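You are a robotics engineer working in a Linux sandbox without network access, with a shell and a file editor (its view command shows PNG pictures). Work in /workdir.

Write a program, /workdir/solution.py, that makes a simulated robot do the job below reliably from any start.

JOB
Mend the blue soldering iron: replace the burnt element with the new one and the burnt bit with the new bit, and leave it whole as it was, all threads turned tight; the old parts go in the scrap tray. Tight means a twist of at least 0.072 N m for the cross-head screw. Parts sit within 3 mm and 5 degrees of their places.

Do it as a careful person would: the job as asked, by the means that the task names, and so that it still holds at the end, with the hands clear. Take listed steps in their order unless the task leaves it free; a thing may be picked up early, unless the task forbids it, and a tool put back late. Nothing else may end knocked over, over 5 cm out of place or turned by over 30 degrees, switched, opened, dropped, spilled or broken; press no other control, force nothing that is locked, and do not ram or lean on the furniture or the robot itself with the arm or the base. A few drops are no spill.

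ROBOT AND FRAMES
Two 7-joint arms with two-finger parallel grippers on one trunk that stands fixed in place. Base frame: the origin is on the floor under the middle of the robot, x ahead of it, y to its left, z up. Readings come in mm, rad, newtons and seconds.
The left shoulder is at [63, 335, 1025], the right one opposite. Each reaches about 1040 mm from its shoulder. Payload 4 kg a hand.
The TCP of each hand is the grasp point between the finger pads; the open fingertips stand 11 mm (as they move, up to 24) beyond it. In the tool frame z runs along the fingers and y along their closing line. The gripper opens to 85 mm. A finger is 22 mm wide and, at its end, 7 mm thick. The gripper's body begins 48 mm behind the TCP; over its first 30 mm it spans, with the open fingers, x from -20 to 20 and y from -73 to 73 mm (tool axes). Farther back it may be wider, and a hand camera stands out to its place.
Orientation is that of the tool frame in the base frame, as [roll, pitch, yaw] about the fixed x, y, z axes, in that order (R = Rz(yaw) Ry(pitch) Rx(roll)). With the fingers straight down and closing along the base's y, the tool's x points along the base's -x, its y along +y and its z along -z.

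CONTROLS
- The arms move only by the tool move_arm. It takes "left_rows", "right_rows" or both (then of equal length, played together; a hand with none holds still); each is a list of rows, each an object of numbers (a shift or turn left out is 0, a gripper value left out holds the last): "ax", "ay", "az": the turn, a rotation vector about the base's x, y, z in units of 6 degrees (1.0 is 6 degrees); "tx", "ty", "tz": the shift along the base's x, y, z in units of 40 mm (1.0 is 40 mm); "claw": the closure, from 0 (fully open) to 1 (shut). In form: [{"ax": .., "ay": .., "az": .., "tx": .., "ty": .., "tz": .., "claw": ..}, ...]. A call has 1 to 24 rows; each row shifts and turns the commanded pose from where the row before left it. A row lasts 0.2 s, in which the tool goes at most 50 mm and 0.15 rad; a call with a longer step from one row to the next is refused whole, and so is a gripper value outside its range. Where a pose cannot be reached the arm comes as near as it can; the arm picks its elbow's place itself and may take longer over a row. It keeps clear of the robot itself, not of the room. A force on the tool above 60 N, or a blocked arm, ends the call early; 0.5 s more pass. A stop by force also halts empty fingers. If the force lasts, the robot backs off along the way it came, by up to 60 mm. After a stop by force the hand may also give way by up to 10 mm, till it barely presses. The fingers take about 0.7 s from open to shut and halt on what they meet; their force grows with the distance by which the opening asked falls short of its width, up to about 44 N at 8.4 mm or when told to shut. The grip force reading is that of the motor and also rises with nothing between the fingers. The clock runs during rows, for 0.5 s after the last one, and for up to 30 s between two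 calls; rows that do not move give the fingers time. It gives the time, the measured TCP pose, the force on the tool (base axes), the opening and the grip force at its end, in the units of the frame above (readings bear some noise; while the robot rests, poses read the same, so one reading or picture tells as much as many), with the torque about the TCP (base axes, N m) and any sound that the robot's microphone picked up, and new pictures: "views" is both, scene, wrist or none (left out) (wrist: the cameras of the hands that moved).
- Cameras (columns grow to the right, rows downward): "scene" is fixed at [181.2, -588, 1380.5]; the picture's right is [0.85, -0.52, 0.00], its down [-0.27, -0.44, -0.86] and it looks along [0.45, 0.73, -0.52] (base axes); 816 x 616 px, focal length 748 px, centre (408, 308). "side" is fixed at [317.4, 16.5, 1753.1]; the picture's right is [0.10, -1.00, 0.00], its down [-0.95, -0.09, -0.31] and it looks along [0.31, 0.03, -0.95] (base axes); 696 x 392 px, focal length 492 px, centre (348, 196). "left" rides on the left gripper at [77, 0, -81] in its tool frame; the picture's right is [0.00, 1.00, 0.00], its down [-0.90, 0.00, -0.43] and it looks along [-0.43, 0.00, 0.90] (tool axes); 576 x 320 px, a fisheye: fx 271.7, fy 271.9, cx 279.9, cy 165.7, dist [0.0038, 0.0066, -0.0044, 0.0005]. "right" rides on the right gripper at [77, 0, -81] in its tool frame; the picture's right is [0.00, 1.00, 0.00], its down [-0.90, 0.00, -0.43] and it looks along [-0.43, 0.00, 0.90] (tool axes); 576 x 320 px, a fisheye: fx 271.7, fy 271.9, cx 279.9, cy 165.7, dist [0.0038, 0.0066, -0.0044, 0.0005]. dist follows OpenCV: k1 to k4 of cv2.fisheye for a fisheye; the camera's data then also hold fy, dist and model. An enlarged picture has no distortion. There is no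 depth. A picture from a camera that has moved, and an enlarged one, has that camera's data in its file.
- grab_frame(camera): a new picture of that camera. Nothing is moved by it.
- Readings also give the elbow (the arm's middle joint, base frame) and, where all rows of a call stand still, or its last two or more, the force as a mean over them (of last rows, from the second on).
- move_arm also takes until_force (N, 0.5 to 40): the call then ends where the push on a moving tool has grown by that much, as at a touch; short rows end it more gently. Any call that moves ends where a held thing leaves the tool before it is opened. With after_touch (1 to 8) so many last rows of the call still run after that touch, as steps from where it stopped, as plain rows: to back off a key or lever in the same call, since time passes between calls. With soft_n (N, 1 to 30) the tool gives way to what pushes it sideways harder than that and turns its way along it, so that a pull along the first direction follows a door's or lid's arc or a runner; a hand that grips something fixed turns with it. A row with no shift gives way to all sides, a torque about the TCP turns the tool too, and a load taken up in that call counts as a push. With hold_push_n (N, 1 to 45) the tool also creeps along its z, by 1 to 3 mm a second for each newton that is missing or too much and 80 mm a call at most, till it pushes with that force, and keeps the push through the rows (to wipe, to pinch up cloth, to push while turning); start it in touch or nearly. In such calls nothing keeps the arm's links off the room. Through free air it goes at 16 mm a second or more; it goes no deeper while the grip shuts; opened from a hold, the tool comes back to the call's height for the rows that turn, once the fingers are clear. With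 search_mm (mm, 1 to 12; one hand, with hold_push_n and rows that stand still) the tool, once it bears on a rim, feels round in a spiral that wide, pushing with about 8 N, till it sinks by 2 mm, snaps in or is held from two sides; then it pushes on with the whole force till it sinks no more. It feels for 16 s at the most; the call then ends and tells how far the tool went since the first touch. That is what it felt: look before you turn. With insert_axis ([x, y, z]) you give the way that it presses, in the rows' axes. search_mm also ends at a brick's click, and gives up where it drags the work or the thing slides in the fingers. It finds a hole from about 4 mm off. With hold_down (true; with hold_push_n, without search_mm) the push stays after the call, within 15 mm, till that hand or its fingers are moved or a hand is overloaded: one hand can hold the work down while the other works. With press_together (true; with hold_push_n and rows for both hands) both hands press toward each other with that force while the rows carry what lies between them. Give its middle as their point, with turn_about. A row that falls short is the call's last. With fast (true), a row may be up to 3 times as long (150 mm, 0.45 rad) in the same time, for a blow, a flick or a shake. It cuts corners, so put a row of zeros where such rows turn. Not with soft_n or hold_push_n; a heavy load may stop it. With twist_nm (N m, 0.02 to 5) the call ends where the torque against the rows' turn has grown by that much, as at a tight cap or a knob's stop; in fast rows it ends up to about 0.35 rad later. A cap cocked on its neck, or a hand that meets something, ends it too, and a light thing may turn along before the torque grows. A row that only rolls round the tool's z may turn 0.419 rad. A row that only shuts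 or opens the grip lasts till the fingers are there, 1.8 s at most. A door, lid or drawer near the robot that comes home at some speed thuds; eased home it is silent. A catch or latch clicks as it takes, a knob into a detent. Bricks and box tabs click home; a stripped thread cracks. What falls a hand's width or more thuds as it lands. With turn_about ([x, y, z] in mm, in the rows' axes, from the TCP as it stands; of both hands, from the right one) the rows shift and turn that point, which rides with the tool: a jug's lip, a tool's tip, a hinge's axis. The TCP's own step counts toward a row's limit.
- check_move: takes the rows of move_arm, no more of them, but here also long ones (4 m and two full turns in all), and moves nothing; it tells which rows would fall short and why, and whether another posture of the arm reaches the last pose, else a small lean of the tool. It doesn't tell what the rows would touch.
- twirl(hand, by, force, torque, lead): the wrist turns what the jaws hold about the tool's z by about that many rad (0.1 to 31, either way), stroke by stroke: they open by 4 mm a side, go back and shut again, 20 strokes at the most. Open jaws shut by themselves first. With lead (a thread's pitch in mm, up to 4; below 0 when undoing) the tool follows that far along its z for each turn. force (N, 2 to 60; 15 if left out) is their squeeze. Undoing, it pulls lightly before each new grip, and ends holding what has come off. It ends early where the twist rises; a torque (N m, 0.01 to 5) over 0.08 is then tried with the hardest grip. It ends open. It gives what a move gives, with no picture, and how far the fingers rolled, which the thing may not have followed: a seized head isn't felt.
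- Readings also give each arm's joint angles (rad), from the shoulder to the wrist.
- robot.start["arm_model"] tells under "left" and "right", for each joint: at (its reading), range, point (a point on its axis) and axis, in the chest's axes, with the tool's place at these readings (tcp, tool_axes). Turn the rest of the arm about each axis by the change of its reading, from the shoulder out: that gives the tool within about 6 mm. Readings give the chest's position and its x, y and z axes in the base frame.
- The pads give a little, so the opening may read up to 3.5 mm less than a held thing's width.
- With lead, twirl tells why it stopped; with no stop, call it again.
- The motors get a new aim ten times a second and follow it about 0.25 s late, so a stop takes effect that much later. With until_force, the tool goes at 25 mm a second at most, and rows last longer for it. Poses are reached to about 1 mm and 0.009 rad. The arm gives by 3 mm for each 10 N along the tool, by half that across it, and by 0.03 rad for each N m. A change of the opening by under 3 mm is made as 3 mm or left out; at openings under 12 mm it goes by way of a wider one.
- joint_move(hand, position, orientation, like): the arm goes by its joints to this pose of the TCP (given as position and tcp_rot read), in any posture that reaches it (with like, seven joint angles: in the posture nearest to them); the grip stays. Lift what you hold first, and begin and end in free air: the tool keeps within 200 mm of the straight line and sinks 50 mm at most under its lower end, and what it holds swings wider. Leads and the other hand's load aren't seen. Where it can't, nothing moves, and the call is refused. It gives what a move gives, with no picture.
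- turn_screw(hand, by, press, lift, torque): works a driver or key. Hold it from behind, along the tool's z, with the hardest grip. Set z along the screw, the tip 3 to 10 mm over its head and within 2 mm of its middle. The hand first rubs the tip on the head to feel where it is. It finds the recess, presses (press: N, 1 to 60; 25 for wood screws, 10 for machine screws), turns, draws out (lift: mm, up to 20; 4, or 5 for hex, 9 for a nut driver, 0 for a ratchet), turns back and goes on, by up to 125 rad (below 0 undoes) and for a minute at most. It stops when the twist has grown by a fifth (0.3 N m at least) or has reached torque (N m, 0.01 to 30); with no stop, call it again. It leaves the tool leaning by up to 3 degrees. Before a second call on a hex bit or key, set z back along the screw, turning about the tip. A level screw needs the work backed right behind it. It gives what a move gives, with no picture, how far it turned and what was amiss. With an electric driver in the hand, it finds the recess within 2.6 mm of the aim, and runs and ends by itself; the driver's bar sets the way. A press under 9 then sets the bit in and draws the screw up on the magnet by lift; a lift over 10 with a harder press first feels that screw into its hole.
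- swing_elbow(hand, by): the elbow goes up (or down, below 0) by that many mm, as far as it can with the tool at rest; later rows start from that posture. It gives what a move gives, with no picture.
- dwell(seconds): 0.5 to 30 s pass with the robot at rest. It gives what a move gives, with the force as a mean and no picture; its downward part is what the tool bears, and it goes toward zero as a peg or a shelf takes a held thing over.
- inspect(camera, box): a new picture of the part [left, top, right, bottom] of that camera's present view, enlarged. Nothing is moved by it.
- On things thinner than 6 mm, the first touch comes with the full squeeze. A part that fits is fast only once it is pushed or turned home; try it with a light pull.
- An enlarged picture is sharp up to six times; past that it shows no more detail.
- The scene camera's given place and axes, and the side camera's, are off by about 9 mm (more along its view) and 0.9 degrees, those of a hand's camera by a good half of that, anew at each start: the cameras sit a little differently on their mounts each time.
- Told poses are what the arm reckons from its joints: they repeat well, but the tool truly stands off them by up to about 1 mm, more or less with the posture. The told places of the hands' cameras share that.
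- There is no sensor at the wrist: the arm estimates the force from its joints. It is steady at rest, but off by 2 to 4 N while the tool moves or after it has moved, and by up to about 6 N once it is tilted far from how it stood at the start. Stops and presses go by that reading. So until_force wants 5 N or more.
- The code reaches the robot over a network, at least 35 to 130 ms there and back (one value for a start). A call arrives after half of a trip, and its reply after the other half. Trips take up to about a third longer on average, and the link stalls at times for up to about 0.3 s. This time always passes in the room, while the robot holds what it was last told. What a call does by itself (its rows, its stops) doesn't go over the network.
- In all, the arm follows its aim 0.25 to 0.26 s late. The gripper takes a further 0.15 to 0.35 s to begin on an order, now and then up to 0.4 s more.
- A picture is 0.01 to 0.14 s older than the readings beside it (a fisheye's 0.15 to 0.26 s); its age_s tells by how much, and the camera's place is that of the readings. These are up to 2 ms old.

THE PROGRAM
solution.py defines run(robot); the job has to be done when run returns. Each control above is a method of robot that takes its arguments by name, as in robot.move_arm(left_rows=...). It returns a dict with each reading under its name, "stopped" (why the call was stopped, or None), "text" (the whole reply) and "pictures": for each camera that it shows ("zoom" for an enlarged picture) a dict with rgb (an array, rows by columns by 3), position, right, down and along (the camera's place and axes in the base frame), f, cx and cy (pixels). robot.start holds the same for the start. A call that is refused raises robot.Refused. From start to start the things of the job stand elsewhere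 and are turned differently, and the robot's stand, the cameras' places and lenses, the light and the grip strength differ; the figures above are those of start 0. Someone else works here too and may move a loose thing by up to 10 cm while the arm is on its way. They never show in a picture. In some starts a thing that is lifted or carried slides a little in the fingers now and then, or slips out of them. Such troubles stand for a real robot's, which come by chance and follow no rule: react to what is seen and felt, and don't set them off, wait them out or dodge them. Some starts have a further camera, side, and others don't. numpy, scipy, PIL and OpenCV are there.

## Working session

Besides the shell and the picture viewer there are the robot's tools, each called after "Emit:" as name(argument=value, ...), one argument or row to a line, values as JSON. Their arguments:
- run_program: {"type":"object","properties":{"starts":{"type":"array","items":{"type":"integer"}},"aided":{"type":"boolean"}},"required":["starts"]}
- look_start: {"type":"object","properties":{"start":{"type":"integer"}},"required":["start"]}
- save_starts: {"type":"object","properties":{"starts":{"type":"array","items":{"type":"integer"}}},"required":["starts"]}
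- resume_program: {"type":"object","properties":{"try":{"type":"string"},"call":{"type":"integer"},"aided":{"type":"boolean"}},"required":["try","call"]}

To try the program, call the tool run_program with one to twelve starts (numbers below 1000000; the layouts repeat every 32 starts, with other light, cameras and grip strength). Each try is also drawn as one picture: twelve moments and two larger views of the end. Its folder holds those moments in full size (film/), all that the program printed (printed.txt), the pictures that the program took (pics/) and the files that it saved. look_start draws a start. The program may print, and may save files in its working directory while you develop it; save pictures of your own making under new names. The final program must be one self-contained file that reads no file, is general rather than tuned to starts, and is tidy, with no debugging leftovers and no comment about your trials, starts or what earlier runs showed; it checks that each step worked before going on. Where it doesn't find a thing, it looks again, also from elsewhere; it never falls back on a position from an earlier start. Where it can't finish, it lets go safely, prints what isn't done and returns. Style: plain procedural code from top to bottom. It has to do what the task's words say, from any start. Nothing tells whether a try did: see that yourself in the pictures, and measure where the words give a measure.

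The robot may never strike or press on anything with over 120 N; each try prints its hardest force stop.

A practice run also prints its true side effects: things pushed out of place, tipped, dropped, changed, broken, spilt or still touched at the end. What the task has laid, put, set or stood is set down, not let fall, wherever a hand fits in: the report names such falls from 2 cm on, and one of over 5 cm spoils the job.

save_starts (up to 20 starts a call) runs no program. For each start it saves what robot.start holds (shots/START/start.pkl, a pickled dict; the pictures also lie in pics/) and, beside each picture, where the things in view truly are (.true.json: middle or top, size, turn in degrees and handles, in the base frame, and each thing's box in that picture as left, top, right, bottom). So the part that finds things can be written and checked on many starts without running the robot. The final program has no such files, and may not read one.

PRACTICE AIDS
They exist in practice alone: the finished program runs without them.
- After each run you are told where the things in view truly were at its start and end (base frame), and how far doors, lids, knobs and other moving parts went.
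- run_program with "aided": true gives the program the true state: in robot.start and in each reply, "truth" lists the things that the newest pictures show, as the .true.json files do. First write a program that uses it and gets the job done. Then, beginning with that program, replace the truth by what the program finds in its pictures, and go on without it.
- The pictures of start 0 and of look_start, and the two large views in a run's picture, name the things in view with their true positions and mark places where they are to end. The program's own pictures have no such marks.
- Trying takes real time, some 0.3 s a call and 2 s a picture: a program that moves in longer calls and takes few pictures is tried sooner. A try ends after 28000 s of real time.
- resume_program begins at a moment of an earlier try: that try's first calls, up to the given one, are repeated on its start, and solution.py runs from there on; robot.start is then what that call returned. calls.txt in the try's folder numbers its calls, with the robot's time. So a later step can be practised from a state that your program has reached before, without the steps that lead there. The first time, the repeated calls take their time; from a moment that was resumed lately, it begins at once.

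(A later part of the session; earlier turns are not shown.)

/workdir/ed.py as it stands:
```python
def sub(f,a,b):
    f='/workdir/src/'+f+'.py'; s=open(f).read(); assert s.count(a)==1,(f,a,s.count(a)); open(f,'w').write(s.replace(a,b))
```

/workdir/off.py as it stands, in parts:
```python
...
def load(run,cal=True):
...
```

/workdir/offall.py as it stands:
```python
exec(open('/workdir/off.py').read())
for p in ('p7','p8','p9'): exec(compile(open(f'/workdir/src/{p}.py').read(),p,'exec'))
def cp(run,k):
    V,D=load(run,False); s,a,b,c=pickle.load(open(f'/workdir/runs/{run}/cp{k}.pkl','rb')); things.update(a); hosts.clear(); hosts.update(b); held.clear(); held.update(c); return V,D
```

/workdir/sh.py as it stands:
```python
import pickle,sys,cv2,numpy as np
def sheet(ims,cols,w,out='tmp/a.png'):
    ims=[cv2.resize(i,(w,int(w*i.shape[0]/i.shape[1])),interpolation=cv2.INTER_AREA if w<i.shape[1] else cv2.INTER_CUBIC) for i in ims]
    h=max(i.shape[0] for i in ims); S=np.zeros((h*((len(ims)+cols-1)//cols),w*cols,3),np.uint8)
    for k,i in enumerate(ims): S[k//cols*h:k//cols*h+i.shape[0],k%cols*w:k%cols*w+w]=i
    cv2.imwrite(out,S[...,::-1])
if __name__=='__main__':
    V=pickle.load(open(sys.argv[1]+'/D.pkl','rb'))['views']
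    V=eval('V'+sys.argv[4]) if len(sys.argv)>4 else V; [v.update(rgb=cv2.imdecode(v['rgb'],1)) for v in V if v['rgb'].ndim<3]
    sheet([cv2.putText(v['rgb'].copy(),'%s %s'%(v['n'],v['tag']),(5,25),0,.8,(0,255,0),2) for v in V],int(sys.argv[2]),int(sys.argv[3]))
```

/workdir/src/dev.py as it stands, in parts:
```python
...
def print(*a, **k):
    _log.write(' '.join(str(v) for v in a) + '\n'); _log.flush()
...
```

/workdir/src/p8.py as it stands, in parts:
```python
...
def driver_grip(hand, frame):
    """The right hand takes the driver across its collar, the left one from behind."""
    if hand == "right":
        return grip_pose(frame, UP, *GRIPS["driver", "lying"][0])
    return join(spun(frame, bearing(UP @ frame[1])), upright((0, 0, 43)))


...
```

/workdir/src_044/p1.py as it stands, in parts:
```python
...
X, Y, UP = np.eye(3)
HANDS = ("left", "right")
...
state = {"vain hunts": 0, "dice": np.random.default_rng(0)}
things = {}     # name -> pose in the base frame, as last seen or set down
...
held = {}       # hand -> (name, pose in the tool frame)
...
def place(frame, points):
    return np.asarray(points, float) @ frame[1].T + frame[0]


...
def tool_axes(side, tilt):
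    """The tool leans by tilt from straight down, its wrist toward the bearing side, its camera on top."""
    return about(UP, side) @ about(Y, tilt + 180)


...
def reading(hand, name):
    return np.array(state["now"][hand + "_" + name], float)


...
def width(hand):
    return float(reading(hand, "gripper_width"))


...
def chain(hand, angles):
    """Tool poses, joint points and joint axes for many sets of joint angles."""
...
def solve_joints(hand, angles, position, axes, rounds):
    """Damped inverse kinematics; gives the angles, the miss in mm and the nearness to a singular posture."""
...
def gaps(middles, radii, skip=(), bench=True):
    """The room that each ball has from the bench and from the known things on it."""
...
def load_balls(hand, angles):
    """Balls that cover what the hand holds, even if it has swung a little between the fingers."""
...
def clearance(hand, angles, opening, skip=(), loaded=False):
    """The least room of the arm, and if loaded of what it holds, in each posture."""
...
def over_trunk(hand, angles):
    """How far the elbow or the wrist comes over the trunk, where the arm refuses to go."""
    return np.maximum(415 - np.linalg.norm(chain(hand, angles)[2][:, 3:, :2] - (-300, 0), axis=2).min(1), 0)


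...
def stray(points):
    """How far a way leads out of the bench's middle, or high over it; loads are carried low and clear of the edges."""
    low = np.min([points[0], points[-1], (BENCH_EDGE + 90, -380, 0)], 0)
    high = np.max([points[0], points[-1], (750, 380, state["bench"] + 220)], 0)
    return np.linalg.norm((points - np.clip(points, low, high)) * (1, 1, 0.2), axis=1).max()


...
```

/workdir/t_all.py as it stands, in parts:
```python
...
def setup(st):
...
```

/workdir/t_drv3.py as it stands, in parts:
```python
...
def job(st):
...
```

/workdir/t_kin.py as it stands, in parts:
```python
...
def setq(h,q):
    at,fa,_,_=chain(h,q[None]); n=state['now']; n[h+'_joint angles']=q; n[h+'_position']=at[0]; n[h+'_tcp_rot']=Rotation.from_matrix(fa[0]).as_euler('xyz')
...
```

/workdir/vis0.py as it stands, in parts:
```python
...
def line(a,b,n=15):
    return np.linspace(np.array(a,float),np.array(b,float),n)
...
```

```bash
cd /workdir && python3 - <<'EOF'
import pickle,numpy as np
from scipy.spatial.transform import Rotation as R
for run in ('050_start1008','050_start1001','050_start1006','034_start5','034_start27'):
    D=pickle.load(open('/workdir/runs/%s/D.pkl'%run,'rb')); print(run); last=0; s=''
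    for n,name,t,r in D['moves']:
        w=r['left_gripper_width']
        if 28<w<36 and name=='joint_move' and r['left_gripper_force']>10:
            p=np.array(r['left_position']); z=R.from_euler('xyz',r['left_tcp_rot']).as_matrix()[:,2]
            m=p+60*z
            s+=('\n  %d:'%n if n>last+3 else '')+' (%d %d %d %d°)'%(*m,np.degrees(np.arccos(-z[2]))); last=n
    print(s[1:1900])
EOF
cat t_drv3.py
```

```text
050_start1008
  133: (450 -70 950 83°) (450 -70 950 83°) (449 -70 950 83°) (450 -70 950 83°) (452 -31 987 73°) (464 17 1018 52°) (490 71 1048 26°) (530 126 1091 9°)
  240: (531 126 1092 8°) (531 126 1092 8°) (489 145 1093 17°) (474 173 1086 12°) (469 154 1082 13°) (528 201 1127 24°) (531 179 1197 58°) (527 111 1099 17°) (576 100 1088 9°)
  348: (576 100 1087 9°) (576 100 1088 9°) (576 100 1088 9°) (576 100 1088 9°) (576 100 1088 9°) (576 100 1088 9°) (605 87 1086 2°) (625 105 1088 19°) (637 115 1101 36°) (614 134 1086 13°) (574 150 1085 8°)
  452: (574 149 1084 8°) (575 149 1084 8°) (574 149 1083 8°) (574 149 1084 8°) (574 149 1084 8°) (574 149 1084 8°) (655 150 1084 15°) (543 22 1055 34°) (515 -23 1074 59°) (520 -86 1057 71°) (517 -91 1096 82°) (449 -72 956 87°) (450 -72 956 87°) (450 -72 956 87°) (450 -72 956 87°)
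050_start1001
  131: (449 -70 954 86°) (449 -71 954 86°) (449 -70 954 86°) (449 -70 954 86°) (449 -70 954 86°) (449 -70 954 86°) (449 -71 954 86°) (449 -70 954 86°) (449 -70 954 86°) (449 -70 954 86°) (449 -70 954 86°) (451 -43 992 75°) (461 -6 1020 55°) (488 36 1049 27°) (530 79 1091 9°)
  249: (530 79 1091 8°) (490 102 1093 17°) (477 130 1087 12°) (472 113 1083 13°) (534 163 1124 24°) (534 136 1203 58°) (526 67 1103 16°) (575 51 1094 9°)
  347: (575 50 1093 8°) (575 50 1093 8°) (575 50 1093 8°) (575 50 1093 8°) (575 50 1093 8°) (575 50 1093 8°) (554 65 1110 28°) (524 60 1112 30°) (525 91 1094 11°) (525 142 1087 8°) (534 125 1086 13°) (577 110 1085 11°)
  454: (577 110 1086 11°) (577 110 1086 11°) (577 110 1086 11°) (577 110 1085 11°) (577 110 1085 11°) (577 110 1086 11°) (616 102 1107 17°) (639 108 1087 29°) (661 163 1078 41°) (608 63 1047 36°) (559 27 1080 42°) (576 -24 1071 45°) (625 9 1086 51°) (503 -99 976 57°) (445 -101 1126 90°) (449 -73 957 88°) (450 -73 957 88°) (450 -73 957 88°) (449 -73 957 88°)
050_start1006
  139: (450 -72 958 88°) (450 -72 958 88°) (450 -72 958 88°) (450 -72 958 88°) (361 29 1122 87°) (496 18 1138 81°) (594 24 1210 83°) (725 208 1159 69°) (697 365 1085 49°) (589 233 1073 31°) (474 226 1091 19°) (343 203 1118 7°) (530 123 1090 8°)
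  247: (530 123 1090 9°) (530 123 1090 8°) (460 117 1054 4°) (598 266 1114 21°) (534 190 1140 19°) (605 119 1140 30°) (648 51 1185 47°) (563 81 1083 15°) (575 98 1085 8°)
  360: (575 98 1085 8°) (575 98 1085 8°) (575 98 1085 8°) (575 98 1085 8°) (575 98 1085 8°) (575 98 1085 8°) (608 82 1084 2°) (624 104 1087 19°) (638 114 1100 36°) (616 132 1087 13°) (575 149 1086 9°)
  470: (576 149 1085 9°) (576 150 1085 9°) (576 150 1085 9°) (576 150 1085 9°) (576 150 1085 9°) (657 151 1085 15°) (543 21 1055 34°) (516 -24 1074 59°) (520 -86 1060 71°) (517 -91 1097 82°) (450 -72 957 87°) (450 -73 957 87°) (450 -72 957 87°) (450 -72 957 87°)
034_start5
  240: (499 -73 957 88°) (499 -73 957 88°) (499 -73 957 88°) (483 -51 1036 82°) (478 -45 1023 69°) (511 -34 1043 45°) (555 17 1089 14°) (582 -17 1089 13°)
  338: (582 -17 1088 13°) (539 70 1116 25°) (515 126 1088 18°) (530 46 1167 37°) (517 18 1156 33°) (509 -1 1115 24°) (599 -44 1085 18°)
  438: (600 -42 1084 17°) (600 -42 1084 17°) (600 -42 1084 17°) (600 -42 1084 17°) (600 -42 1084 17°) (600 -42 1084 17°) (520 26 1123 26°) (524 219 1044 47°) (523 105 1045 18°) (507 25 1069 17°) (607 3 1085 18°)
  532: (607 2 1086 17°) (607 3 1086 17°) (607 3 1086 17°) (607 3 1086 17°) (607 3 1086 17°) (537 58 1103 9°) (688 319 1050 29°) (474 -3 1028 68°) (582 -33 1047 88°) (498 -72 956 88°) (499 -72 957 88°)
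  1044: (500 -73 958 89°) (499 -73 958 89°) (499 -73 958 89°) (500 -73 958 89°) (499 -73 958 89°) (499 -73 958 89°) (500 -73 958 89°) (500 -73 958 89°) (484 -52 1036 82°) (479 -39 1012 57°) (524 -27 1037 40°) (551 24 1089 16°) (579 -14 1089 16°)
  1064: (590 -21 1012 6°) (590 -21 1012 6°) (590 -21 1012 6°) (457 20 1034 11°) (563 221 1045 37°) (569 248 941 19°) (570 228 951 12°) (571 199 1039 27°) (732 201 1070 56°) (706 89 1086 73°) (500 0 1089 86°) (500 -73 956 88°) (500 -72 956 88°)
  1245: (503 -72 955 88°) (503 -72 955 88°) (503 -72 955 88°) (503 -72 955 88°) (503 -72 955 88°) (503 -72 955 88°) (503 -71 955 88°) (503 -72 955 88°) (501 -56 1134 93°) (741 -24 1103 73°) (771 96 1090 53°) (561 153 1074 21°) (596 95 1032 24°) (633 34 1083 38°) (537 -19 1071 11°) (582 -12 1087 16°)
  1359: (583 -12 1087 15°) (516 31 1088 15°) (536 7 1086 17°) (601 -39 1086 17°)
  1461: (601 -39 1086 17°) (601 -39 1086 17°) (601 -39 1086 17°) (601 -39 1086 17°) (601 -39 1086 17°) (601 -39 1086 17°) (536 7 1086 17°) (537 42 1087 16°) (604 -1 1086 16°)
  1570: (604 -1 1087 15°) (604 -1 1087 15°) (604 -1 1087 15°) (604 -1 1087 15°) (604 -1 1086 15°) (680 -15 1091 26°) (711 19 1065 47°) (711 62 1073 
034_start27
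  128: (500 -72 955 88°) (500 -72 955 88°) (500 -72 955 88°) (500 -72 955 88°) (500 -72 955 88°) (500 -72 955 88°) (500 -72 955 88°) (484 -49 1035 82°) (479 14 1023 70°) (518 86 1042 42°) (553 198 1092 12°) (587 174 1091 8°)
  237: (588 174 1092 8°) (588 174 1092 8°) (522 240 1118 21°) (481 280 1091 14°) (522 212 1162 31°) (519 185 1158 29°) (515 165 1117 17°) (612 148 1091 11°)
  336: (612 147 1091 11°) (612 147 1091 11°) (612 147 1091 11°) (612 147 1091 11°) (612 147 1091 11°) (612 147 1091 11°) (536 174 1092 11°) (542 211 1092 8°) (620 191 1091 8°)
  428: (620 191 1092 8°) (620 191 1091 8°) (620 191 1091 8°) (620 191 1091 8°) (620 191 1091 8°) (700 200 1089 15°) (592 29 1062 44°) (589 -12 1086 71°) (564 -86 1094 80°) (500 -72 956 88°) (500 -72 956 87°)
  1104: (500 -71 952 82°) (500 -71 952 82°) (500 -71 952 82°) (500 -71 952 82°) (500 -71 952 82°) (500 -71 952 82°) (500 -71 952 82°) (500 -71 952 82°) (500 -71 952 82°) (500 -71 952 82°) (477 -41 1118 81°) (470 -42 1123 86°) (493 6 1109 67°) (520 61 1095 45°) (552 122 1089 25°) (589 183 1089 11°)
  1239: (590 184 1090 11°) (590 184 1090 11°) (590 184 1090 11°) (590 184 1090 11°) (512 205 1090 11°) (543 179 1091 11°) (619 155 1091 11°)
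  1340: (619 155 1091 11°) (619 156 1091 11°) (619 156 1091 11°) (619 156 1091 11°) (619 155 1091 11°) (620 155 1091 11°) (543 180 1091 11°) (544 211 1091 8°) (621 192 1090 8°)
  1442: (621 192 1089 8°) (621 192 1089 8°) (621 192 1089 8°) (621 192 1089 8°) (621 192 1089 8°) (699 203 1089 16°) (716 170 1057 39°) (712 140 1069 54°) (769 -13 1021 66°) (553 -90 1104 91°) (499 -72 957 87°) (500 -72 956 87°)
exec(open('/workdir/t_kin.py').read().split("def job")[0])
ROOM=[]
def joint_step(h,q):
    q0=reading(h,'joint angles'); L=np.linspace(q0,q,15)
    if h in held:
        at,fa,_,_=chain(h,L); B=at[:,None]+place(held[h][1],np.outer(np.linspace(104,204,6),UP))@np.swapaxes(fa,1,2)
        o=other_hand(h); th,rad=arm_balls(o,reading(o,'joint angles')[None],width(o))
        if h=='left': ROOM.append((gaps(B,3).min(),(np.linalg.norm(B[:,:,None]-th[0],axis=-1)-rad).min()))
    state['n']+=1; state['dq']+=np.abs(q-q0).max(); setq(h,q); return True
def refine(views,parts,spread): return parts[0][1],1
def look(*a): return None
def set_fingers(h,o): state['now'][h+'_gripper_width']=max(o,28)
_park=park
def park(h): state['parks']+=h in held; _park(h)
def job(st):
    setup(st); homes.clear(); state['name']='driver'; state.update(n=0,dq=0,parks=0); ROOM.clear(); out=[]
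    for h in HANDS: setq(h,reading(h,'joint angles'))
    things.setdefault('driver',(np.array([470,-313,757.]),about(UP,95)@about(Y,91.8)))
    things.pop('old bit'); hosts.pop('old bit'); t=time.time()
    try:
        for way in (1,-1):
            take('driver',hands=['right']); pass_driver('right')
            for name in SCREWS: out.append(np.degrees(np.arccos(-take_stations(name,way)[2,2])).round())
            pass_driver('left'); park('left'); deliver('right',None,[shifted(homes['driver'],6*UP)]); things['driver']=homes['driver']; park('right')
    except Failed as e: out.append(e); held.clear()
    print(st,things['iron'][0][:2].round(),[str(o) for o in out],'room',np.min(ROOM,0).round(),'steps',state['n'],'dq %.0f'%state['dq'],'parks',state['parks'],'t %.0f'%(time.time()-t),flush=True)
if __name__=='__main__':
    with Pool(2) as P: P.map(job,[int(a) for a in sys.argv[1:]],1)
```

```bash
cd /workdir && cat t_kin.py; cat > t_way.py <<'EOF'
src=open('/workdir/t_drv3.py').read().split("if __name__")[0]
exec(src)
_pw=plan_way; INFO=[]
def plan_way(hand,goal,attempt):
    w=_pw(hand,goal,attempt)
    if hand in held and w:
        q0=reading(hand,'joint angles'); L=np.linspace(q0,goal,25); at,fa,_,_=chain(hand,L)
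        load=gaps(*load_balls(hand,L)).min(1); arm=clearance(hand,L,width(hand)); both=clearance(hand,L,width(hand),loaded=True)
        W=np.vstack([np.linspace(a,b,5) for a,b in zip([q0]+w,w)]); a2,f2,_,_=chain(hand,W); mid=a2+f2@place(held[hand][1],100*UP)
        INFO.append((hand,np.linalg.norm(np.diff(mid,axis=0),axis=1).sum(),mid[:,0].min(),clearance(hand,W,width(hand),loaded=True).min()))
        if V: print(' ',hand,'dq',np.round(goal-q0,1),'direct: load %.0f (%.0f %.0f) arm %.0f (%.0f %.0f) both %.0f stray %.0f trunk %.0f'%(load.min(),load[0],load[-1],arm.min(),arm[0],arm[-1],both.min(),stray(at),over_trunk(hand,L).max()),'| len %.0f minx %.0f room %.0f'%INFO[-1][1:],len(w))
    return w
V='-v' in sys.argv
def job2(st):
    INFO.clear(); job(st)
    for h in HANDS:
        I=np.array([i[1:] for i in INFO if i[0]==h]); print('   ',st,h,'length %.0f minx %.0f room %.0f'%(I[:,0].sum(),I[:,1].min(),I[:,2].min()),flush=True)
if __name__=='__main__':
    with Pool(1 if V else 2) as P: P.map(job2,[int(a) for a in sys.argv[1:] if a!='-v'],1)
EOF
timeout 550 python3 t_way.py -v 1 2 2>&1 | cut -c1-200
```

```text
import os; os.environ['OMP_NUM_THREADS']=os.environ['OPENBLAS_NUM_THREADS']='1'
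exec(open('/workdir/t_all.py').read().split("if __name__")[0]); cv2.setNumThreads(1)
from multiprocessing import Pool
WAY=[]
def setq(h,q):
    at,fa,_,_=chain(h,q[None]); n=state['now']; n[h+'_joint angles']=q; n[h+'_position']=at[0]; n[h+'_tcp_rot']=Rotation.from_matrix(fa[0]).as_euler('xyz')
def joint_step(h,q):
    if h in held: WAY.append(chain(h,np.linspace(reading(h,'joint angles'),q,12))[0]); state['dq']+=np.abs(q-reading(h,'joint angles')).max()
    setq(h,q); return True
def play(h,rows,**k):
    p,R=pose(h); q=reading(h,'joint angles')[None]
    for r in rows:
        p=p+40*np.array([r[a] for a in('tx','ty','tz')]); R=turn(np.radians(6)*np.array([r[a] for a in('ax','ay','az')]))@R
        q=solve_joints(h,q,p[None],R[None],3)[0]
    setq(h,q[0])
def set_fingers(h,o): state['now'][h+'_gripper_width']=max(o,THICKNESS[kind_of(state['name'])])
def confirm(*a): return True
def see_grasp(*a,**k): return True
def lower_into(h,goal,d): move_to(h,join(goal,invert(held[h][1]))); return True
def job(st):
    setup(st); homes.clear(); out=[]
    for h in HANDS: setq(h,reading(h,'joint angles'))
    for title,f,a in steps():
        if f is take_out: f,a=carry,(a[0],'rack',[upright((a[1],0,12.5))],9.5)
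        if f is not carry or a[0] not in things or a[1] not in things: continue
        state['name']=a[0]; WAY.clear(); state['dq']=0; t=time.time()
        try: carry(*a)
        except Failed as e: out.append((st,title,999,999,999,999,999,0)); held.clear(); continue
        P=np.vstack(WAY); lo=np.minimum(P[[0,-1]].min(0),(470,-400,0)); hi=np.maximum(P[[0,-1]].max(0),(780,400,0))
        out.append((st,title,np.linalg.norm((P-np.clip(P,lo,hi))[:,:2],axis=1).max(),P[:,2].max(),np.linalg.norm(np.diff(P,axis=0),axis=1).sum(),state['dq'],len(WAY),time.time()-t))
    return out
with Pool(2) as P: R=sum(P.map(job,[int(a) for a in sys.argv[1:]],1),[])
A=np.array([r[2:] for r in R]); ok=A[:,0]<999; print('failed',[r[:2] for r in R if r[2]==999])
for t in dict.fromkeys(r[1] for r in R):
    a=np.array([r[2:] for r in R if r[1]==t and r[2]<999]); print('%-32s stray %3.0f max %3.0f  z %4.0f len %4.0f dq %.1f steps %.1f t %.0f'%(t,a[:,0].mean(),a[:,0].max(),*a[:,1:].mean(0)))
print('ALL',A[ok].mean(0),'stray>40:',(A[ok,0]>40).mean())
  right dq [ 0.1 -0.3 -0.3 -0.4  0.5  0.4 -4.1] direct: load 4 (4 129) arm 18 (18 168) both 4 stray 0 trunk 0 | len 251 minx 450 room 4 6
  left dq [ 0.4 -0.6  0.1 -0.9 -1.5  2.8  2.6] direct: load -41 (134 14) arm -50 (28 165) both -50 stray 16 trunk 0 | len 1528 minx 344 room 14 9
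  left dq [-0.   0.2 -0.2 -0.2  0.1  0.1  0.2] direct: load 8 (14 13) arm 158 (165 158) both 8 stray 0 trunk 0 | len 481 minx 467 room 13 7
  left dq [ 0.1 -0.1  0.5  0.1 -0.3 -0.  -1. ] direct: load 4 (13 13) arm 148 (155 160) both 4 stray 0 trunk 0 | len 332 minx 575 room 13 6
  left dq [-1.   1.2 -1.4  1.  -0.1 -1.3  0.2] direct: load -76 (13 134) arm -45 (160 65) both -76 stray 16 trunk 0 | len 638 minx 450 room 13 6
  right dq [-1.3  0.4 -1.6  0.3  1.1 -0.   2.6] direct: load 37 (130 78) arm 79 (168 86) both 37 stray 29 trunk 0 | len 177 minx 450 room 78 4
  right dq [ 0.8 -0.2  0.8 -0.4 -0.7  0.6 -2.9] direct: load 4 (4 129) arm 14 (18 168) both 4 stray 0 trunk 0 | len 255 minx 450 room 4 5
  left dq [ 1.8 -0.9  2.8 -0.8  0.2  1.3 -5.3] direct: load -179 (134 14) arm -76 (28 165) both -179 stray 62 trunk 0 | len 773 minx 372 room 14 13
  left dq [-0.4 -0.  -0.6 -0.3  0.2  0.   0.4] direct: load -1 (14 13) arm 152 (165 159) both -1 stray 0 trunk 0 | len 595 minx 468 room 13 8
  left dq [-0.2 -0.1 -0.3  0.1  0.2 -0.1  0.2] direct: load 6 (13 13) arm 134 (134 160) both 6 stray 0 trunk 0 | len 304 minx 575 room 13 5
  left dq [-0.7  0.5 -0.9  1.   1.9 -3.   2. ] direct: load -39 (13 134) arm -44 (160 65) both -44 stray 59 trunk 0 | len 790 minx 450 room 13 9
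  right dq [-1.3  0.4 -1.6  0.3  1.1 -0.   2.6] direct: load 37 (130 78) arm 79 (168 86) both 37 stray 29 trunk 0 | len 177 minx 450 room 78 4
1 [575. 120.] ['0.0', 'nan', '0.0', '2.0', '0.0', '0.0'] room [27. 74.] steps 142 dq 80 parks 0 t 21
    1 left length 5441 minx 344 room 13
    1 right length 861 minx 450 room 4
  right dq [ 0.8 -0.2  0.9 -0.4 -0.8  0.5 -3. ] direct: load 4 (4 90) arm 17 (17 92) both 4 stray 0 trunk 0 | len 252 minx 500 room 4 5
  left dq [ 0.8 -0.5  0.4 -1.1  1.5  0.6 -0.7] direct: load 14 (95 14) arm 45 (47 165) both 14 stray 25 trunk 0 | len 207 minx 499 room 14 4
  left dq [ 0.   0.1 -0.1 -0.2  0.1  0.   0.5] direct: load 8 (14 13) arm 154 (165 154) both 8 stray 0 trunk 0 | len 457 minx 506 room 13 6
  left dq [ 0.3 -0.1  1.   0.2 -0.7 -0.  -0.9] direct: load -14 (13 13) arm 122 (131 154) both -14 stray 0 trunk 0 | len 345 minx 618 room 13 7
  left dq [-1.1  0.5 -1.3  1.  -0.9 -0.6  1. ] direct: load -24 (13 95) arm -14 (159 47) both -24 stray 0 trunk 0 | len 866 minx 500 room 13 9
  right dq [-0.9  0.1 -0.9  0.3  0.6 -0.3  3.1] direct: load 90 (90 98) arm 87 (92 110) both 87 stray 0 trunk 0 | len 181 minx 500 room 88 5
  right dq [ 0.8 -0.2  0.9 -0.4 -0.8  0.5 -3. ] direct: load 4 (4 90) arm 17 (17 92) both 4 stray 0 trunk 0 | len 252 minx 500 room 4 5
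  left dq [ 1.4 -0.4  2.  -0.9  0.5  0.7 -5.6] direct: load -3 (95 14) arm -13 (47 165) both -13 stray 0 trunk 0 | len 320 minx 465 room 14 11
  left dq [-0.4 -0.  -1.  -0.3  0.5 -0.1  0.2] direct: load -14 (14 13) arm 138 (165 156) both -14 stray 0 trunk 0 | len 689 minx 573 room 13 10
  left dq [ 0.  -0.  -0.   0.1  0.2 -0.   0.2] direct: load 7 (13 13) arm 147 (147 151) both 7 stray 0 trunk 0 | len 315 minx 615 room 13 5
  left dq [-0.8  0.4 -0.6  1.1  1.7 -2.9  2.1] direct: load -37 (13 95) arm -19 (156 47) both -37 stray 115 trunk 0 | len 721 minx 500 room 13 9
  right dq [-0.9  0.1 -0.9  0.3  0.6 -0.3  3.1] direct: load 90 (90 98) arm 87 (92 110) both 87 stray 0 trunk 0 | len 181 minx 500 room 88 5
2 [625.  20.] ['2.0', '5.0', '5.0', '5.0', '5.0', '5.0'] room [26. 43.] steps 146 dq 79 parks 0 t 19
    2 left length 3920 minx 465 room 13
    2 right length 865 minx 500 room 4
```

```bash
cd /workdir && cat t_all.py | head -30; cat off.py | head -30; (time timeout 570 python3 t_way.py 0 1 2 3 5 6 7 9 11 17 27 13) 2>&1 | grep -v right | cut -c1-200 | tee tmp/way0.txt
```

```text
exec(open('/workdir/offall.py').read())
import warnings; warnings.simplefilter('ignore')
def setup(st):
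    s=pickle.load(open(f'/workdir/shots/{st}/start.pkl','rb')); T={}
    for f in glob.glob(f'/workdir/shots/{st}/pics/*.true.json'):
        j=json.load(open(f)); j=j if isinstance(j,list) else j.get('things',j)
        for t in j: T[t['name']]=[t]
    state.clear(); things.clear(); hosts.clear(); held.clear()
    state.update(dice=np.random.default_rng(0),now=dict(s),arms=s['arm_model'],bench=740.,mounts={h:MOUNT for h in HANDS})
    F=true_frames(T)
    if 'new element' not in F and 'new element' in T:
        t=T['new element'][0]; R=about(UP,t['yaw'])@about(Y,103.5); F['new element']=(np.array(t['centre'])-R[:,2]*49-UP*8,R)
    dice=np.random.default_rng(st); I=F['iron'][0]
    F.setdefault('rack',(np.array([dice.uniform(630,770),I[1]-dice.uniform(130,200),740]),about(UP,dice.uniform(-125,-50))))
    F.setdefault('spares',(np.array([dice.uniform(525,750),I[1]+dice.uniform(180,290),740]),about(UP,dice.uniform(-125,-50))))
    things.update(F); things['leaflet']=upright((I[0]+LEAFLET_GAP,I[1],740))
    put_on('old element','iron',upright(ELEMENT_SEAT)); put_on('old bit','iron',upright(BIT_SEAT))
    for n in SCREWS: put_on(n,'iron',screw_seat(n,LOOSE))
    if 'spares' in things: put_on('new bit','spares',upright(SPARE_BIT_SEAT))
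    for h in HANDS:
        c,p=rate_routes(h,[[(np.array([380, 430 * SIDE[h], state["bench"] + 380]), tool_axes(side, 10))] for side in (120,180,240)],85)
        state['now'][h+'_joint angles']=p[c.argmin()]
    return T
def step(name,host,seats,depth=0):
    if name not in things or host not in things: return '%s: n/a'%name[:7]
    c,h,g,_=choose_grip(name,[join(things[host],s) for s in seats],HANDS)
    hosts.pop(name,None); things[name]=join(things[host],seats[0])
    if depth: hosts[name]=host
    return '%.1f%s'%(c,h[0])
if __name__=='__main__':
import pickle,os,sys
for p in ('p1','p2','p3','p4','p5','p6'):
    if os.path.exists(f'/workdir/src/{p}.py'): exec(compile(open(f'/workdir/src/{p}.py').read(),p,'exec'))
from sh import sheet
np.set_printoptions(precision=2,suppress=True,linewidth=200)
def load(run,cal=True):
    D=pickle.load(open(f'/workdir/runs/{run}/D.pkl','rb')); V=D['views']; [v.update(rgb=cv2.imdecode(v['rgb'],1)) for v in V if v['rgb'].ndim<3]; state.clear(); state["vain hunts"]=0; state.update(D["state"]); things.clear(); state['now']=D['now']
    stations[:]=[v for v in V if v['n'] in D.get('stations',())]
    if cal and state['mounts']['left'][0][0]==77:
        f=f'/workdir/runs/{run}/cal.pkl'
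        if not os.path.exists(f):
            z=[calibrate(h,[v for v in V if v['hand']==h and v['tag']=='survey'],[v for v in V if v['hand']==h and v['tag'] in('open','shut')]) for h in HANDS]
            pickle.dump((state['mounts'],z),open(f,'wb'))
        state['mounts'],z=pickle.load(open(f,'rb')); state['bench']=np.mean(z)
    return V,D
def draw(v,parts,im=None,spacing=1.5,occl=True):
    im=v['rgb'].copy() if im is None else im
    for kind,f in parts:
        P,U,N=[a[0] for a in outline(v,kind,f[0][None],f[1][None],spacing)]
        hid=~N.any(1)
        if occl:
            if kind!='pad': hid|=behind_fingers(v,P)
            for k,g in parts: hid|=behind_part(v,P,k,g)
        for u in U[~hid]:
            if abs(u).max()<5000: cv2.circle(im,tuple(np.round(u*16).astype(int)),10,(0,255,0),-1,cv2.LINE_AA,4)
    return im
def old(run):
    out=[]
    for e in pickle.load(open(f'/workdir/runs/{run}/D.pkl','rb'))['log']:
        p=e['pic']
0 [625. 120.] ['0.0', '2.0', '3.0', '5.0', '2.0', '2.0'] room [27. 60.] steps 133 dq 71 parks 0 t 17
    0 left length 3825 minx 462 room 13
1 [575. 120.] ['0.0', 'nan', '0.0', '2.0', '0.0', '0.0'] room [27. 74.] steps 142 dq 80 parks 0 t 22
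    1 left length 5441 minx 344 room 13
2 [625.  20.] ['2.0', '5.0', '5.0', '5.0', '5.0', '5.0'] room [26. 43.] steps 146 dq 79 parks 0 t 20
    2 left length 3920 minx 465 room 13
3 [675.  70.] ['5.0', '9.0', '7.0', '5.0', '9.0', '7.0'] room [27. 44.] steps 136 dq 75 parks 0 t 17
    3 left length 4383 minx 466 room 13
5 [625. -30.] ['5.0', '9.0', '9.0', '7.0', '9.0', '7.0'] room [27. 42.] steps 141 dq 77 parks 0 t 18
    5 left length 3645 minx 478 room 13
6 [675. 120.] ['2.0', '5.0', '5.0', '5.0', '5.0', '5.0'] room [27. 56.] steps 139 dq 77 parks 0 t 18
    6 left length 4492 minx 464 room 13
7 [625.  70.] ['2.0', '5.0', '5.0', '2.0', '5.0', '2.0'] room [27. 44.] steps 131 dq 73 parks 0 t 20
    7 left length 3954 minx 469 room 13
9 [575.  70.] ['0.0', 'nan', '3.0', '2.0', '2.0', '0.0'] room [27. 44.] steps 152 dq 83 parks 0 t 29
    9 left length 5588 minx 408 room 13
11 [575.  20.] ['0.0', '2.0', '5.0', '5.0', '2.0', '2.0'] room [27. 43.] steps 137 dq 78 parks 0 t 27
    11 left length 3987 minx 421 room 13
17 [575. -30.] ['2.0', '5.0', '7.0', '5.0', '5.0', '2.0'] room [26. 42.] steps 158 dq 93 parks 0 t 35
    17 left length 5103 minx 423 room 13
27 [625. 170.] ['0.0', '2.0', '3.0', '2.0', '2.0', '0.0'] room [27. 56.] steps 146 dq 78 parks 0 t 23
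    27 left length 4555 minx 431 room 13
13 [575. 120.] ['0.0', 'nan', '0.0', '2.0', '0.0', '0.0'] room [27. 74.] steps 142 dq 80 parks 0 t 25
    13 left length 5442 minx 344 room 13

real	2m25.314s
user	4m25.089s
sys	0m2.373s
```

```bash
cd /workdir && cp -r src src_050 && python3 - <<'EOF'
from ed import sub
sub('p1','''    raised = (100, 0), (160, 0), (220, 0), (290, 0), (290, 80), (360, 60), (360, 160)
''','''    over_ends = line[:, 2].max() - state["bench"] + 20
    raised = [(height, 0) for height in sorted((100, 160, 220, 290, over_ends))] + [(290, 80), (360, 60), (360, 160)]
''')
EOF
(time timeout 570 python3 t_way.py 0 1 2 3 5 6 7 9 11 17 27) 2>&1 | grep -v right | cut -c1-200 | tee tmp/way1.txt; timeout 200 python3 t_way.py -v 1 17 2>&1 | grep -v right | cut -c1-200
```

```text
0 [625. 120.] ['0.0', '2.0', '3.0', '5.0', '2.0', '2.0'] room [27. 60.] steps 119 dq 63 parks 0 t 12
    0 left length 2447 minx 493 room 13
1 [575. 120.] ['0.0', 'nan', '0.0', '2.0', '0.0', '0.0'] room [27. 70.] steps 134 dq 73 parks 0 t 16
    1 left length 3472 minx 431 room 13
2 [625.  20.] ['2.0', '5.0', '5.0', '5.0', '5.0', '5.0'] room [27. 43.] steps 133 dq 72 parks 0 t 16
    2 left length 2058 minx 499 room 13
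3 [675.  70.] ['5.0', '9.0', '7.0', '5.0', '9.0', '7.0'] room [27. 44.] steps 128 dq 70 parks 0 t 17
    3 left length 2497 minx 475 room 13
5 [625. -30.] ['5.0', '9.0', '9.0', '7.0', '9.0', '7.0'] room [27. 42.] steps 131 dq 71 parks 0 t 16
    5 left length 2039 minx 498 room 13
6 [675. 120.] ['2.0', '5.0', '5.0', '5.0', '5.0', '5.0'] room [27. 56.] steps 130 dq 72 parks 0 t 17
    6 left length 2476 minx 479 room 13
7 [625.  70.] ['2.0', '5.0', '5.0', '2.0', '5.0', '2.0'] room [27. 44.] steps 114 dq 61 parks 0 t 17
    7 left length 2403 minx 463 room 13
9 [575.  70.] ['0.0', 'nan', '3.0', '2.0', '2.0', '0.0'] room [27. 44.] steps 130 dq 70 parks 0 t 23
    9 left length 4044 minx 393 room 13
11 [575.  20.] ['0.0', '2.0', '5.0', '5.0', '2.0', '2.0'] room [27. 43.] steps 122 dq 66 parks 0 t 21
    11 left length 2467 minx 420 room 13
17 [575. -30.] ['2.0', '5.0', '7.0', '5.0', '5.0', '2.0'] room [27. 42.] steps 137 dq 76 parks 0 t 23
    17 left length 2780 minx 437 room 13
27 [625. 170.] ['0.0', '2.0', '3.0', '2.0', '2.0', '0.0'] room [27. 56.] steps 130 dq 68 parks 0 t 17
    27 left length 3163 minx 500 room 13

real	1m39.525s
user	3m10.788s
sys	0m2.084s
  left dq [ 0.4 -0.6  0.1 -0.9 -1.5  2.8  2.6] direct: load -41 (134 14) arm -50 (28 165) both -50 stray 16 trunk 0 | len 744 minx 450 room 14 9
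  left dq [-0.   0.2 -0.2 -0.2  0.1  0.1  0.2] direct: load 8 (14 13) arm 158 (165 158) both 8 stray 0 trunk 0 | len 92 minx 530 room 13 3
  left dq [ 0.1 -0.1  0.5  0.1 -0.3 -0.  -1. ] direct: load 4 (13 13) arm 148 (155 160) both 4 stray 0 trunk 0 | len 92 minx 574 room 13 4
  left dq [-1.   1.2 -1.4  1.  -0.1 -1.3  0.2] direct: load -76 (13 134) arm -45 (160 65) both -76 stray 16 trunk 0 | len 587 minx 431 room 13 7
  left dq [ 1.8 -0.9  2.8 -0.8  0.2  1.3 -5.3] direct: load -179 (134 14) arm -76 (28 165) both -179 stray 62 trunk 0 | len 530 minx 448 room 14 11
  left dq [-0.4 -0.  -0.6 -0.3  0.2  0.   0.4] direct: load -1 (14 13) arm 152 (165 159) both -1 stray 0 trunk 0 | len 100 minx 526 room 13 3
  left dq [-0.2 -0.1 -0.3  0.1  0.2 -0.1  0.2] direct: load 6 (13 13) arm 134 (134 160) both 6 stray 0 trunk 0 | len 91 minx 575 room 13 3
  left dq [-0.7  0.5 -0.9  1.   1.9 -3.   2. ] direct: load -39 (13 134) arm -44 (160 65) both -44 stray 59 trunk 0 | len 1236 minx 450 room 13 14
1 [575. 120.] ['0.0', 'nan', '0.0', '2.0', '0.0', '0.0'] room [27. 70.] steps 134 dq 73 parks 0 t 16
    1 left length 3472 minx 431 room 13
  left dq [ 0.7 -0.5  0.1 -1.1 -1.4  2.8  2.2] direct: load -43 (95 14) arm -13 (74 164) both -43 stray 23 trunk 0 | len 656 minx 447 room 14 10
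  left dq [ 0.   0.2 -0.3 -0.2  0.4  0.1  0.4] direct: load 7 (14 13) arm 156 (164 156) both 7 stray 0 trunk 0 | len 92 minx 528 room 13 3
  left dq [ 0.2 -0.2  1.1  0.3 -1.  -0.2 -0.7] direct: load -19 (13 14) arm 94 (95 154) both -19 stray 0 trunk 0 | len 126 minx 552 room 13 5
  left dq [-1.4  1.2 -1.9  1.1  0.4 -1.3  0.1] direct: load -146 (14 95) arm -36 (162 74) both -146 stray 39 trunk 0 | len 490 minx 450 room 14 7
  left dq [ 1.9 -0.7  2.8 -1.  -0.   1.4 -5.4] direct: load -184 (95 14) arm -85 (74 165) both -184 stray 43 trunk 0 | len 447 minx 449 room 14 11
  left dq [-0.3 -0.1 -0.8 -0.4  0.6 -0.1  0.1] direct: load -14 (14 13) arm 140 (165 156) both -14 stray 0 trunk 0 | len 98 minx 525 room 13 5
  left dq [-0.3 -0.1 -0.4  0.1  0.2 -0.   0.2] direct: load 5 (13 13) arm 56 (56 130) both 5 stray 0 trunk 0 | len 101 minx 565 room 13 3
  left dq [-0.8  0.4 -0.6  1.3  1.8 -3.   2.3] direct: load -34 (13 95) arm -10 (160 74) both -34 stray 77 trunk 0 | len 770 minx 437 room 13 8
17 [575. -30.] ['2.0', '5.0', '7.0', '5.0', '5.0', '2.0'] room [27. 42.] steps 137 dq 76 parks 0 t 22
    17 left length 2780 minx 437 room 13
```

```bash
cd /workdir && cat > t_post.py <<'EOF'
src=open('/workdir/t_drv3.py').read().split("if __name__")[0]
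exec(src)
for st in (1,17,2,3):
    setup(st)
    for h in HANDS: setq(h,reading(h,'joint angles'))
    meeting = np.array([things["iron"][0][0] - 125, 30, state["bench"] + 220]), tool_axes(90, 88)
    tool=driver_grip('left',meeting); low,high=np.array(state['arms']['left']['range']).T
    print(st,things['iron'][0],tool[0].round(), low,high)
    seeds=np.array([[0.3,0.6,0,1.5,r,p,s] for r,p in ((0,1),(0,-0.6),(1.5,1),(-1.5,1)) for s in (-2,0,2)])
    q,miss,ease=solve_joints('left',seeds,np.tile(tool[0],(12,1)),np.tile(tool[1],(12,1,1)),25)
    for a,m,e in zip(q,miss,ease): print('   ',a.round(1),'miss %.1f ease %.2f'%(m,e),'trunk %.0f'%over_trunk('left',a[None])[0],'room %.0f'%clearance('left',a[None],60)[0])
EOF
python3 t_post.py
```

```text
1 [575. 120. 882.] [450. -13. 958.] [-3.05 -2.2  -3.05  0.03 -3.05 -2.04 -3.05] [3.05 2.2  3.05 2.53 3.05 2.04 3.05]
    [-0.   0.9 -0.2  2.  -1.6  1.4 -3. ] miss 94.8 ease 0.41 trunk 0 room 65
    [-0.7  1.7 -1.4  2.  -0.1  0.2  1.8] miss 0.0 ease 0.40 trunk 0 room 64
    [-0.4  1.1 -0.7  2.  -1.4  1.   3. ] miss 0.0 ease 0.30 trunk 0 room 64
    [ 0.5  1.   0.6  2.1  1.3 -2.  -0.3] miss 0.0 ease 0.50 trunk 0 room 64
    [-0.1  0.9 -0.2  2.   1.6 -1.3 -0.2] miss 0.0 ease 0.40 trunk 0 room 64
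    [-0.7  1.9 -1.6  2.   0.9  0.4  0.9] miss 0.0 ease 0.24 trunk 0 room 64
    [ 0.2  1.5  0.5  1.9  0.5  2.  -1.6] miss 962.0 ease 0.49 trunk 0 room -49
    [-0.7  1.7 -1.5  2.   0.3  0.2  1.5] miss 0.0 ease 0.38 trunk 0 room 64
    [0.7 2.1 2.3 2.1 1.9 2.  0.5] miss 155.3 ease 0.48 trunk 0 room -11
    [-0.   0.9 -0.2  2.  -1.6  1.4 -3. ] miss 94.7 ease 0.41 trunk 0 room 65
    [ 0.1  0.9  0.1  2.  -1.7  1.6  3. ] miss 0.0 ease 0.45 trunk 0 room 64
    [ 0.   0.9 -0.1  2.  -1.6  1.5  3. ] miss 0.0 ease 0.42 trunk 0 room 64
17 [575. -30. 882.] [450. -13. 958.] [-3.05 -2.2  -3.05  0.03 -3.05 -2.04 -3.05] [3.05 2.2  3.05 2.53 3.05 2.04 3.05]
    [-0.   0.9 -0.2  2.  -1.6  1.4 -3. ] miss 94.6 ease 0.41 trunk 0 room 66
    [-0.7  1.7 -1.4  2.  -0.1  0.2  1.8] miss 0.0 ease 0.40 trunk 0 room 65
    [-0.4  1.1 -0.7  2.  -1.4  1.   3. ] miss 0.0 ease 0.30 trunk 0 room 65
    [ 0.5  1.   0.6  2.1  1.3 -2.  -0.3] miss 0.0 ease 0.50 trunk 0 room 65
    [-0.1  0.9 -0.2  2.   1.6 -1.3 -0.2] miss 0.0 ease 0.40 trunk 0 room 65
    [-0.7  1.9 -1.6  2.   0.9  0.4  0.9] miss 0.0 ease 0.24 trunk 0 room 65
    [ 0.2  1.5  0.5  1.9  0.5  2.  -1.6] miss 961.8 ease 0.49 trunk 0 room -32
    [-0.7  1.7 -1.5  2.   0.3  0.2  1.5] miss 0.0 ease 0.38 trunk 0 room 65
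    [0.7 2.1 2.3 2.1 1.9 2.  0.5] miss 155.6 ease 0.48 trunk 0 room -10
    [-0.   0.9 -0.2  2.  -1.6  1.4 -3. ] miss 94.5 ease 0.41 trunk 0 room 66
    [ 0.1  0.9  0.1  2.  -1.7  1.6  3. ] miss 0.0 ease 0.45 trunk 0 room 65
    [ 0.   0.9 -0.1  2.  -1.6  1.5  3. ] miss 0.0 ease 0.42 trunk 0 room 65
2 [625.  20. 882.] [500. -13. 958.] [-3.05 -2.2  -3.05  0.03 -3.05 -2.04 -3.05] [3.05 2.2  3.05 2.53 3.05 2.04 3.05]
    [-0.   1.  -0.2  1.9 -1.6  1.4 -3. ] miss 137.1 ease 0.42 trunk 0 room 48
    [-0.6  1.6 -1.4  1.8 -0.1  0.4  1.8] miss 0.0 ease 0.39 trunk 0 room 42
    [-0.3  1.1 -0.7  1.9 -1.4  1.   2.8] miss 0.0 ease 0.32 trunk 0 room 42
    [ 0.5  1.   0.6  1.9  1.3 -2.  -0.4] miss 0.0 ease 0.52 trunk 0 room 42
    [-0.1  1.  -0.3  1.9  1.6 -1.3 -0.3] miss 0.0 ease 0.40 trunk 0 room 42
    [-0.6  1.9 -1.7  1.8  0.8  0.5  1. ] miss 0.0 ease 0.30 trunk 0 room 42
    [ 0.4  1.6  0.9  2.2  1.   1.5 -1.8] miss 1054.4 ease 0.37 trunk 0 room 31
    [-0.6  1.7 -1.5  1.8  0.3  0.4  1.4] miss 0.0 ease 0.38 trunk 0 room 42
    [0.6 2.1 2.3 1.9 2.  2.  0.7] miss 114.6 ease 0.52 trunk 0 room -10
    [-0.   1.  -0.1  1.9 -1.6  1.4 -3. ] miss 137.1 ease 0.42 trunk 0 room 48
    [ 0.1  1.   0.1  1.9 -1.7  1.6  2.8] miss 0.0 ease 0.45 trunk 0 room 42
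    [ 0.   1.  -0.1  1.9 -1.6  1.5  2.8] miss 0.0 ease 0.43 trunk 0 room 42
3 [675.  70. 882.] [550. -13. 958.] [-3.05 -2.2  -3.05  0.03 -3.05 -2.04 -3.05] [3.05 2.2  3.05 2.53 3.05 2.04 3.05]
    [-0.   1.  -0.1  1.7 -1.6  1.4 -3. ] miss 178.0 ease 0.41 trunk 0 room 50
    [-0.6  1.6 -1.4  1.7 -0.1  0.5  1.8] miss 0.0 ease 0.38 trunk 0 room 39
    [-0.3  1.1 -0.6  1.7 -1.3  1.   2.6] miss 0.0 ease 0.34 trunk 0 room 39
    [ 0.5  1.1  0.6  1.7  1.2 -2.  -0.5] miss 0.0 ease 0.50 trunk 0 room 39
    [-0.1  1.  -0.3  1.7  1.7 -1.3 -0.5] miss 0.0 ease 0.39 trunk 0 room 39
    [-0.6  1.9 -1.7  1.7  0.6  0.6  1.2] miss 0.0 ease 0.33 trunk 0 room 39
    [-0.2  0.9  1.4  2.5  2.5  1.9 -2.8] miss 1317.2 ease 0.29 trunk 0 room 285
    [-0.6  1.8 -1.6  1.7  0.4  0.5  1.4] miss 0.0 ease 0.37 trunk 0 room 39
    [0.6 2.1 2.3 1.7 2.  2.  0.8] miss 64.3 ease 0.50 trunk 0 room -10
    [ 0.   1.  -0.1  1.7 -1.6  1.4 -3. ] miss 178.0 ease 0.42 trunk 0 room 50
    [ 0.1  1.   0.   1.7 -1.6  1.5  2.7] miss 0.0 ease 0.44 trunk 0 room 39
    [ 0.   1.  -0.1  1.7 -1.6  1.5  2.7] miss 0.0 ease 0.42 trunk 0 room 39
```

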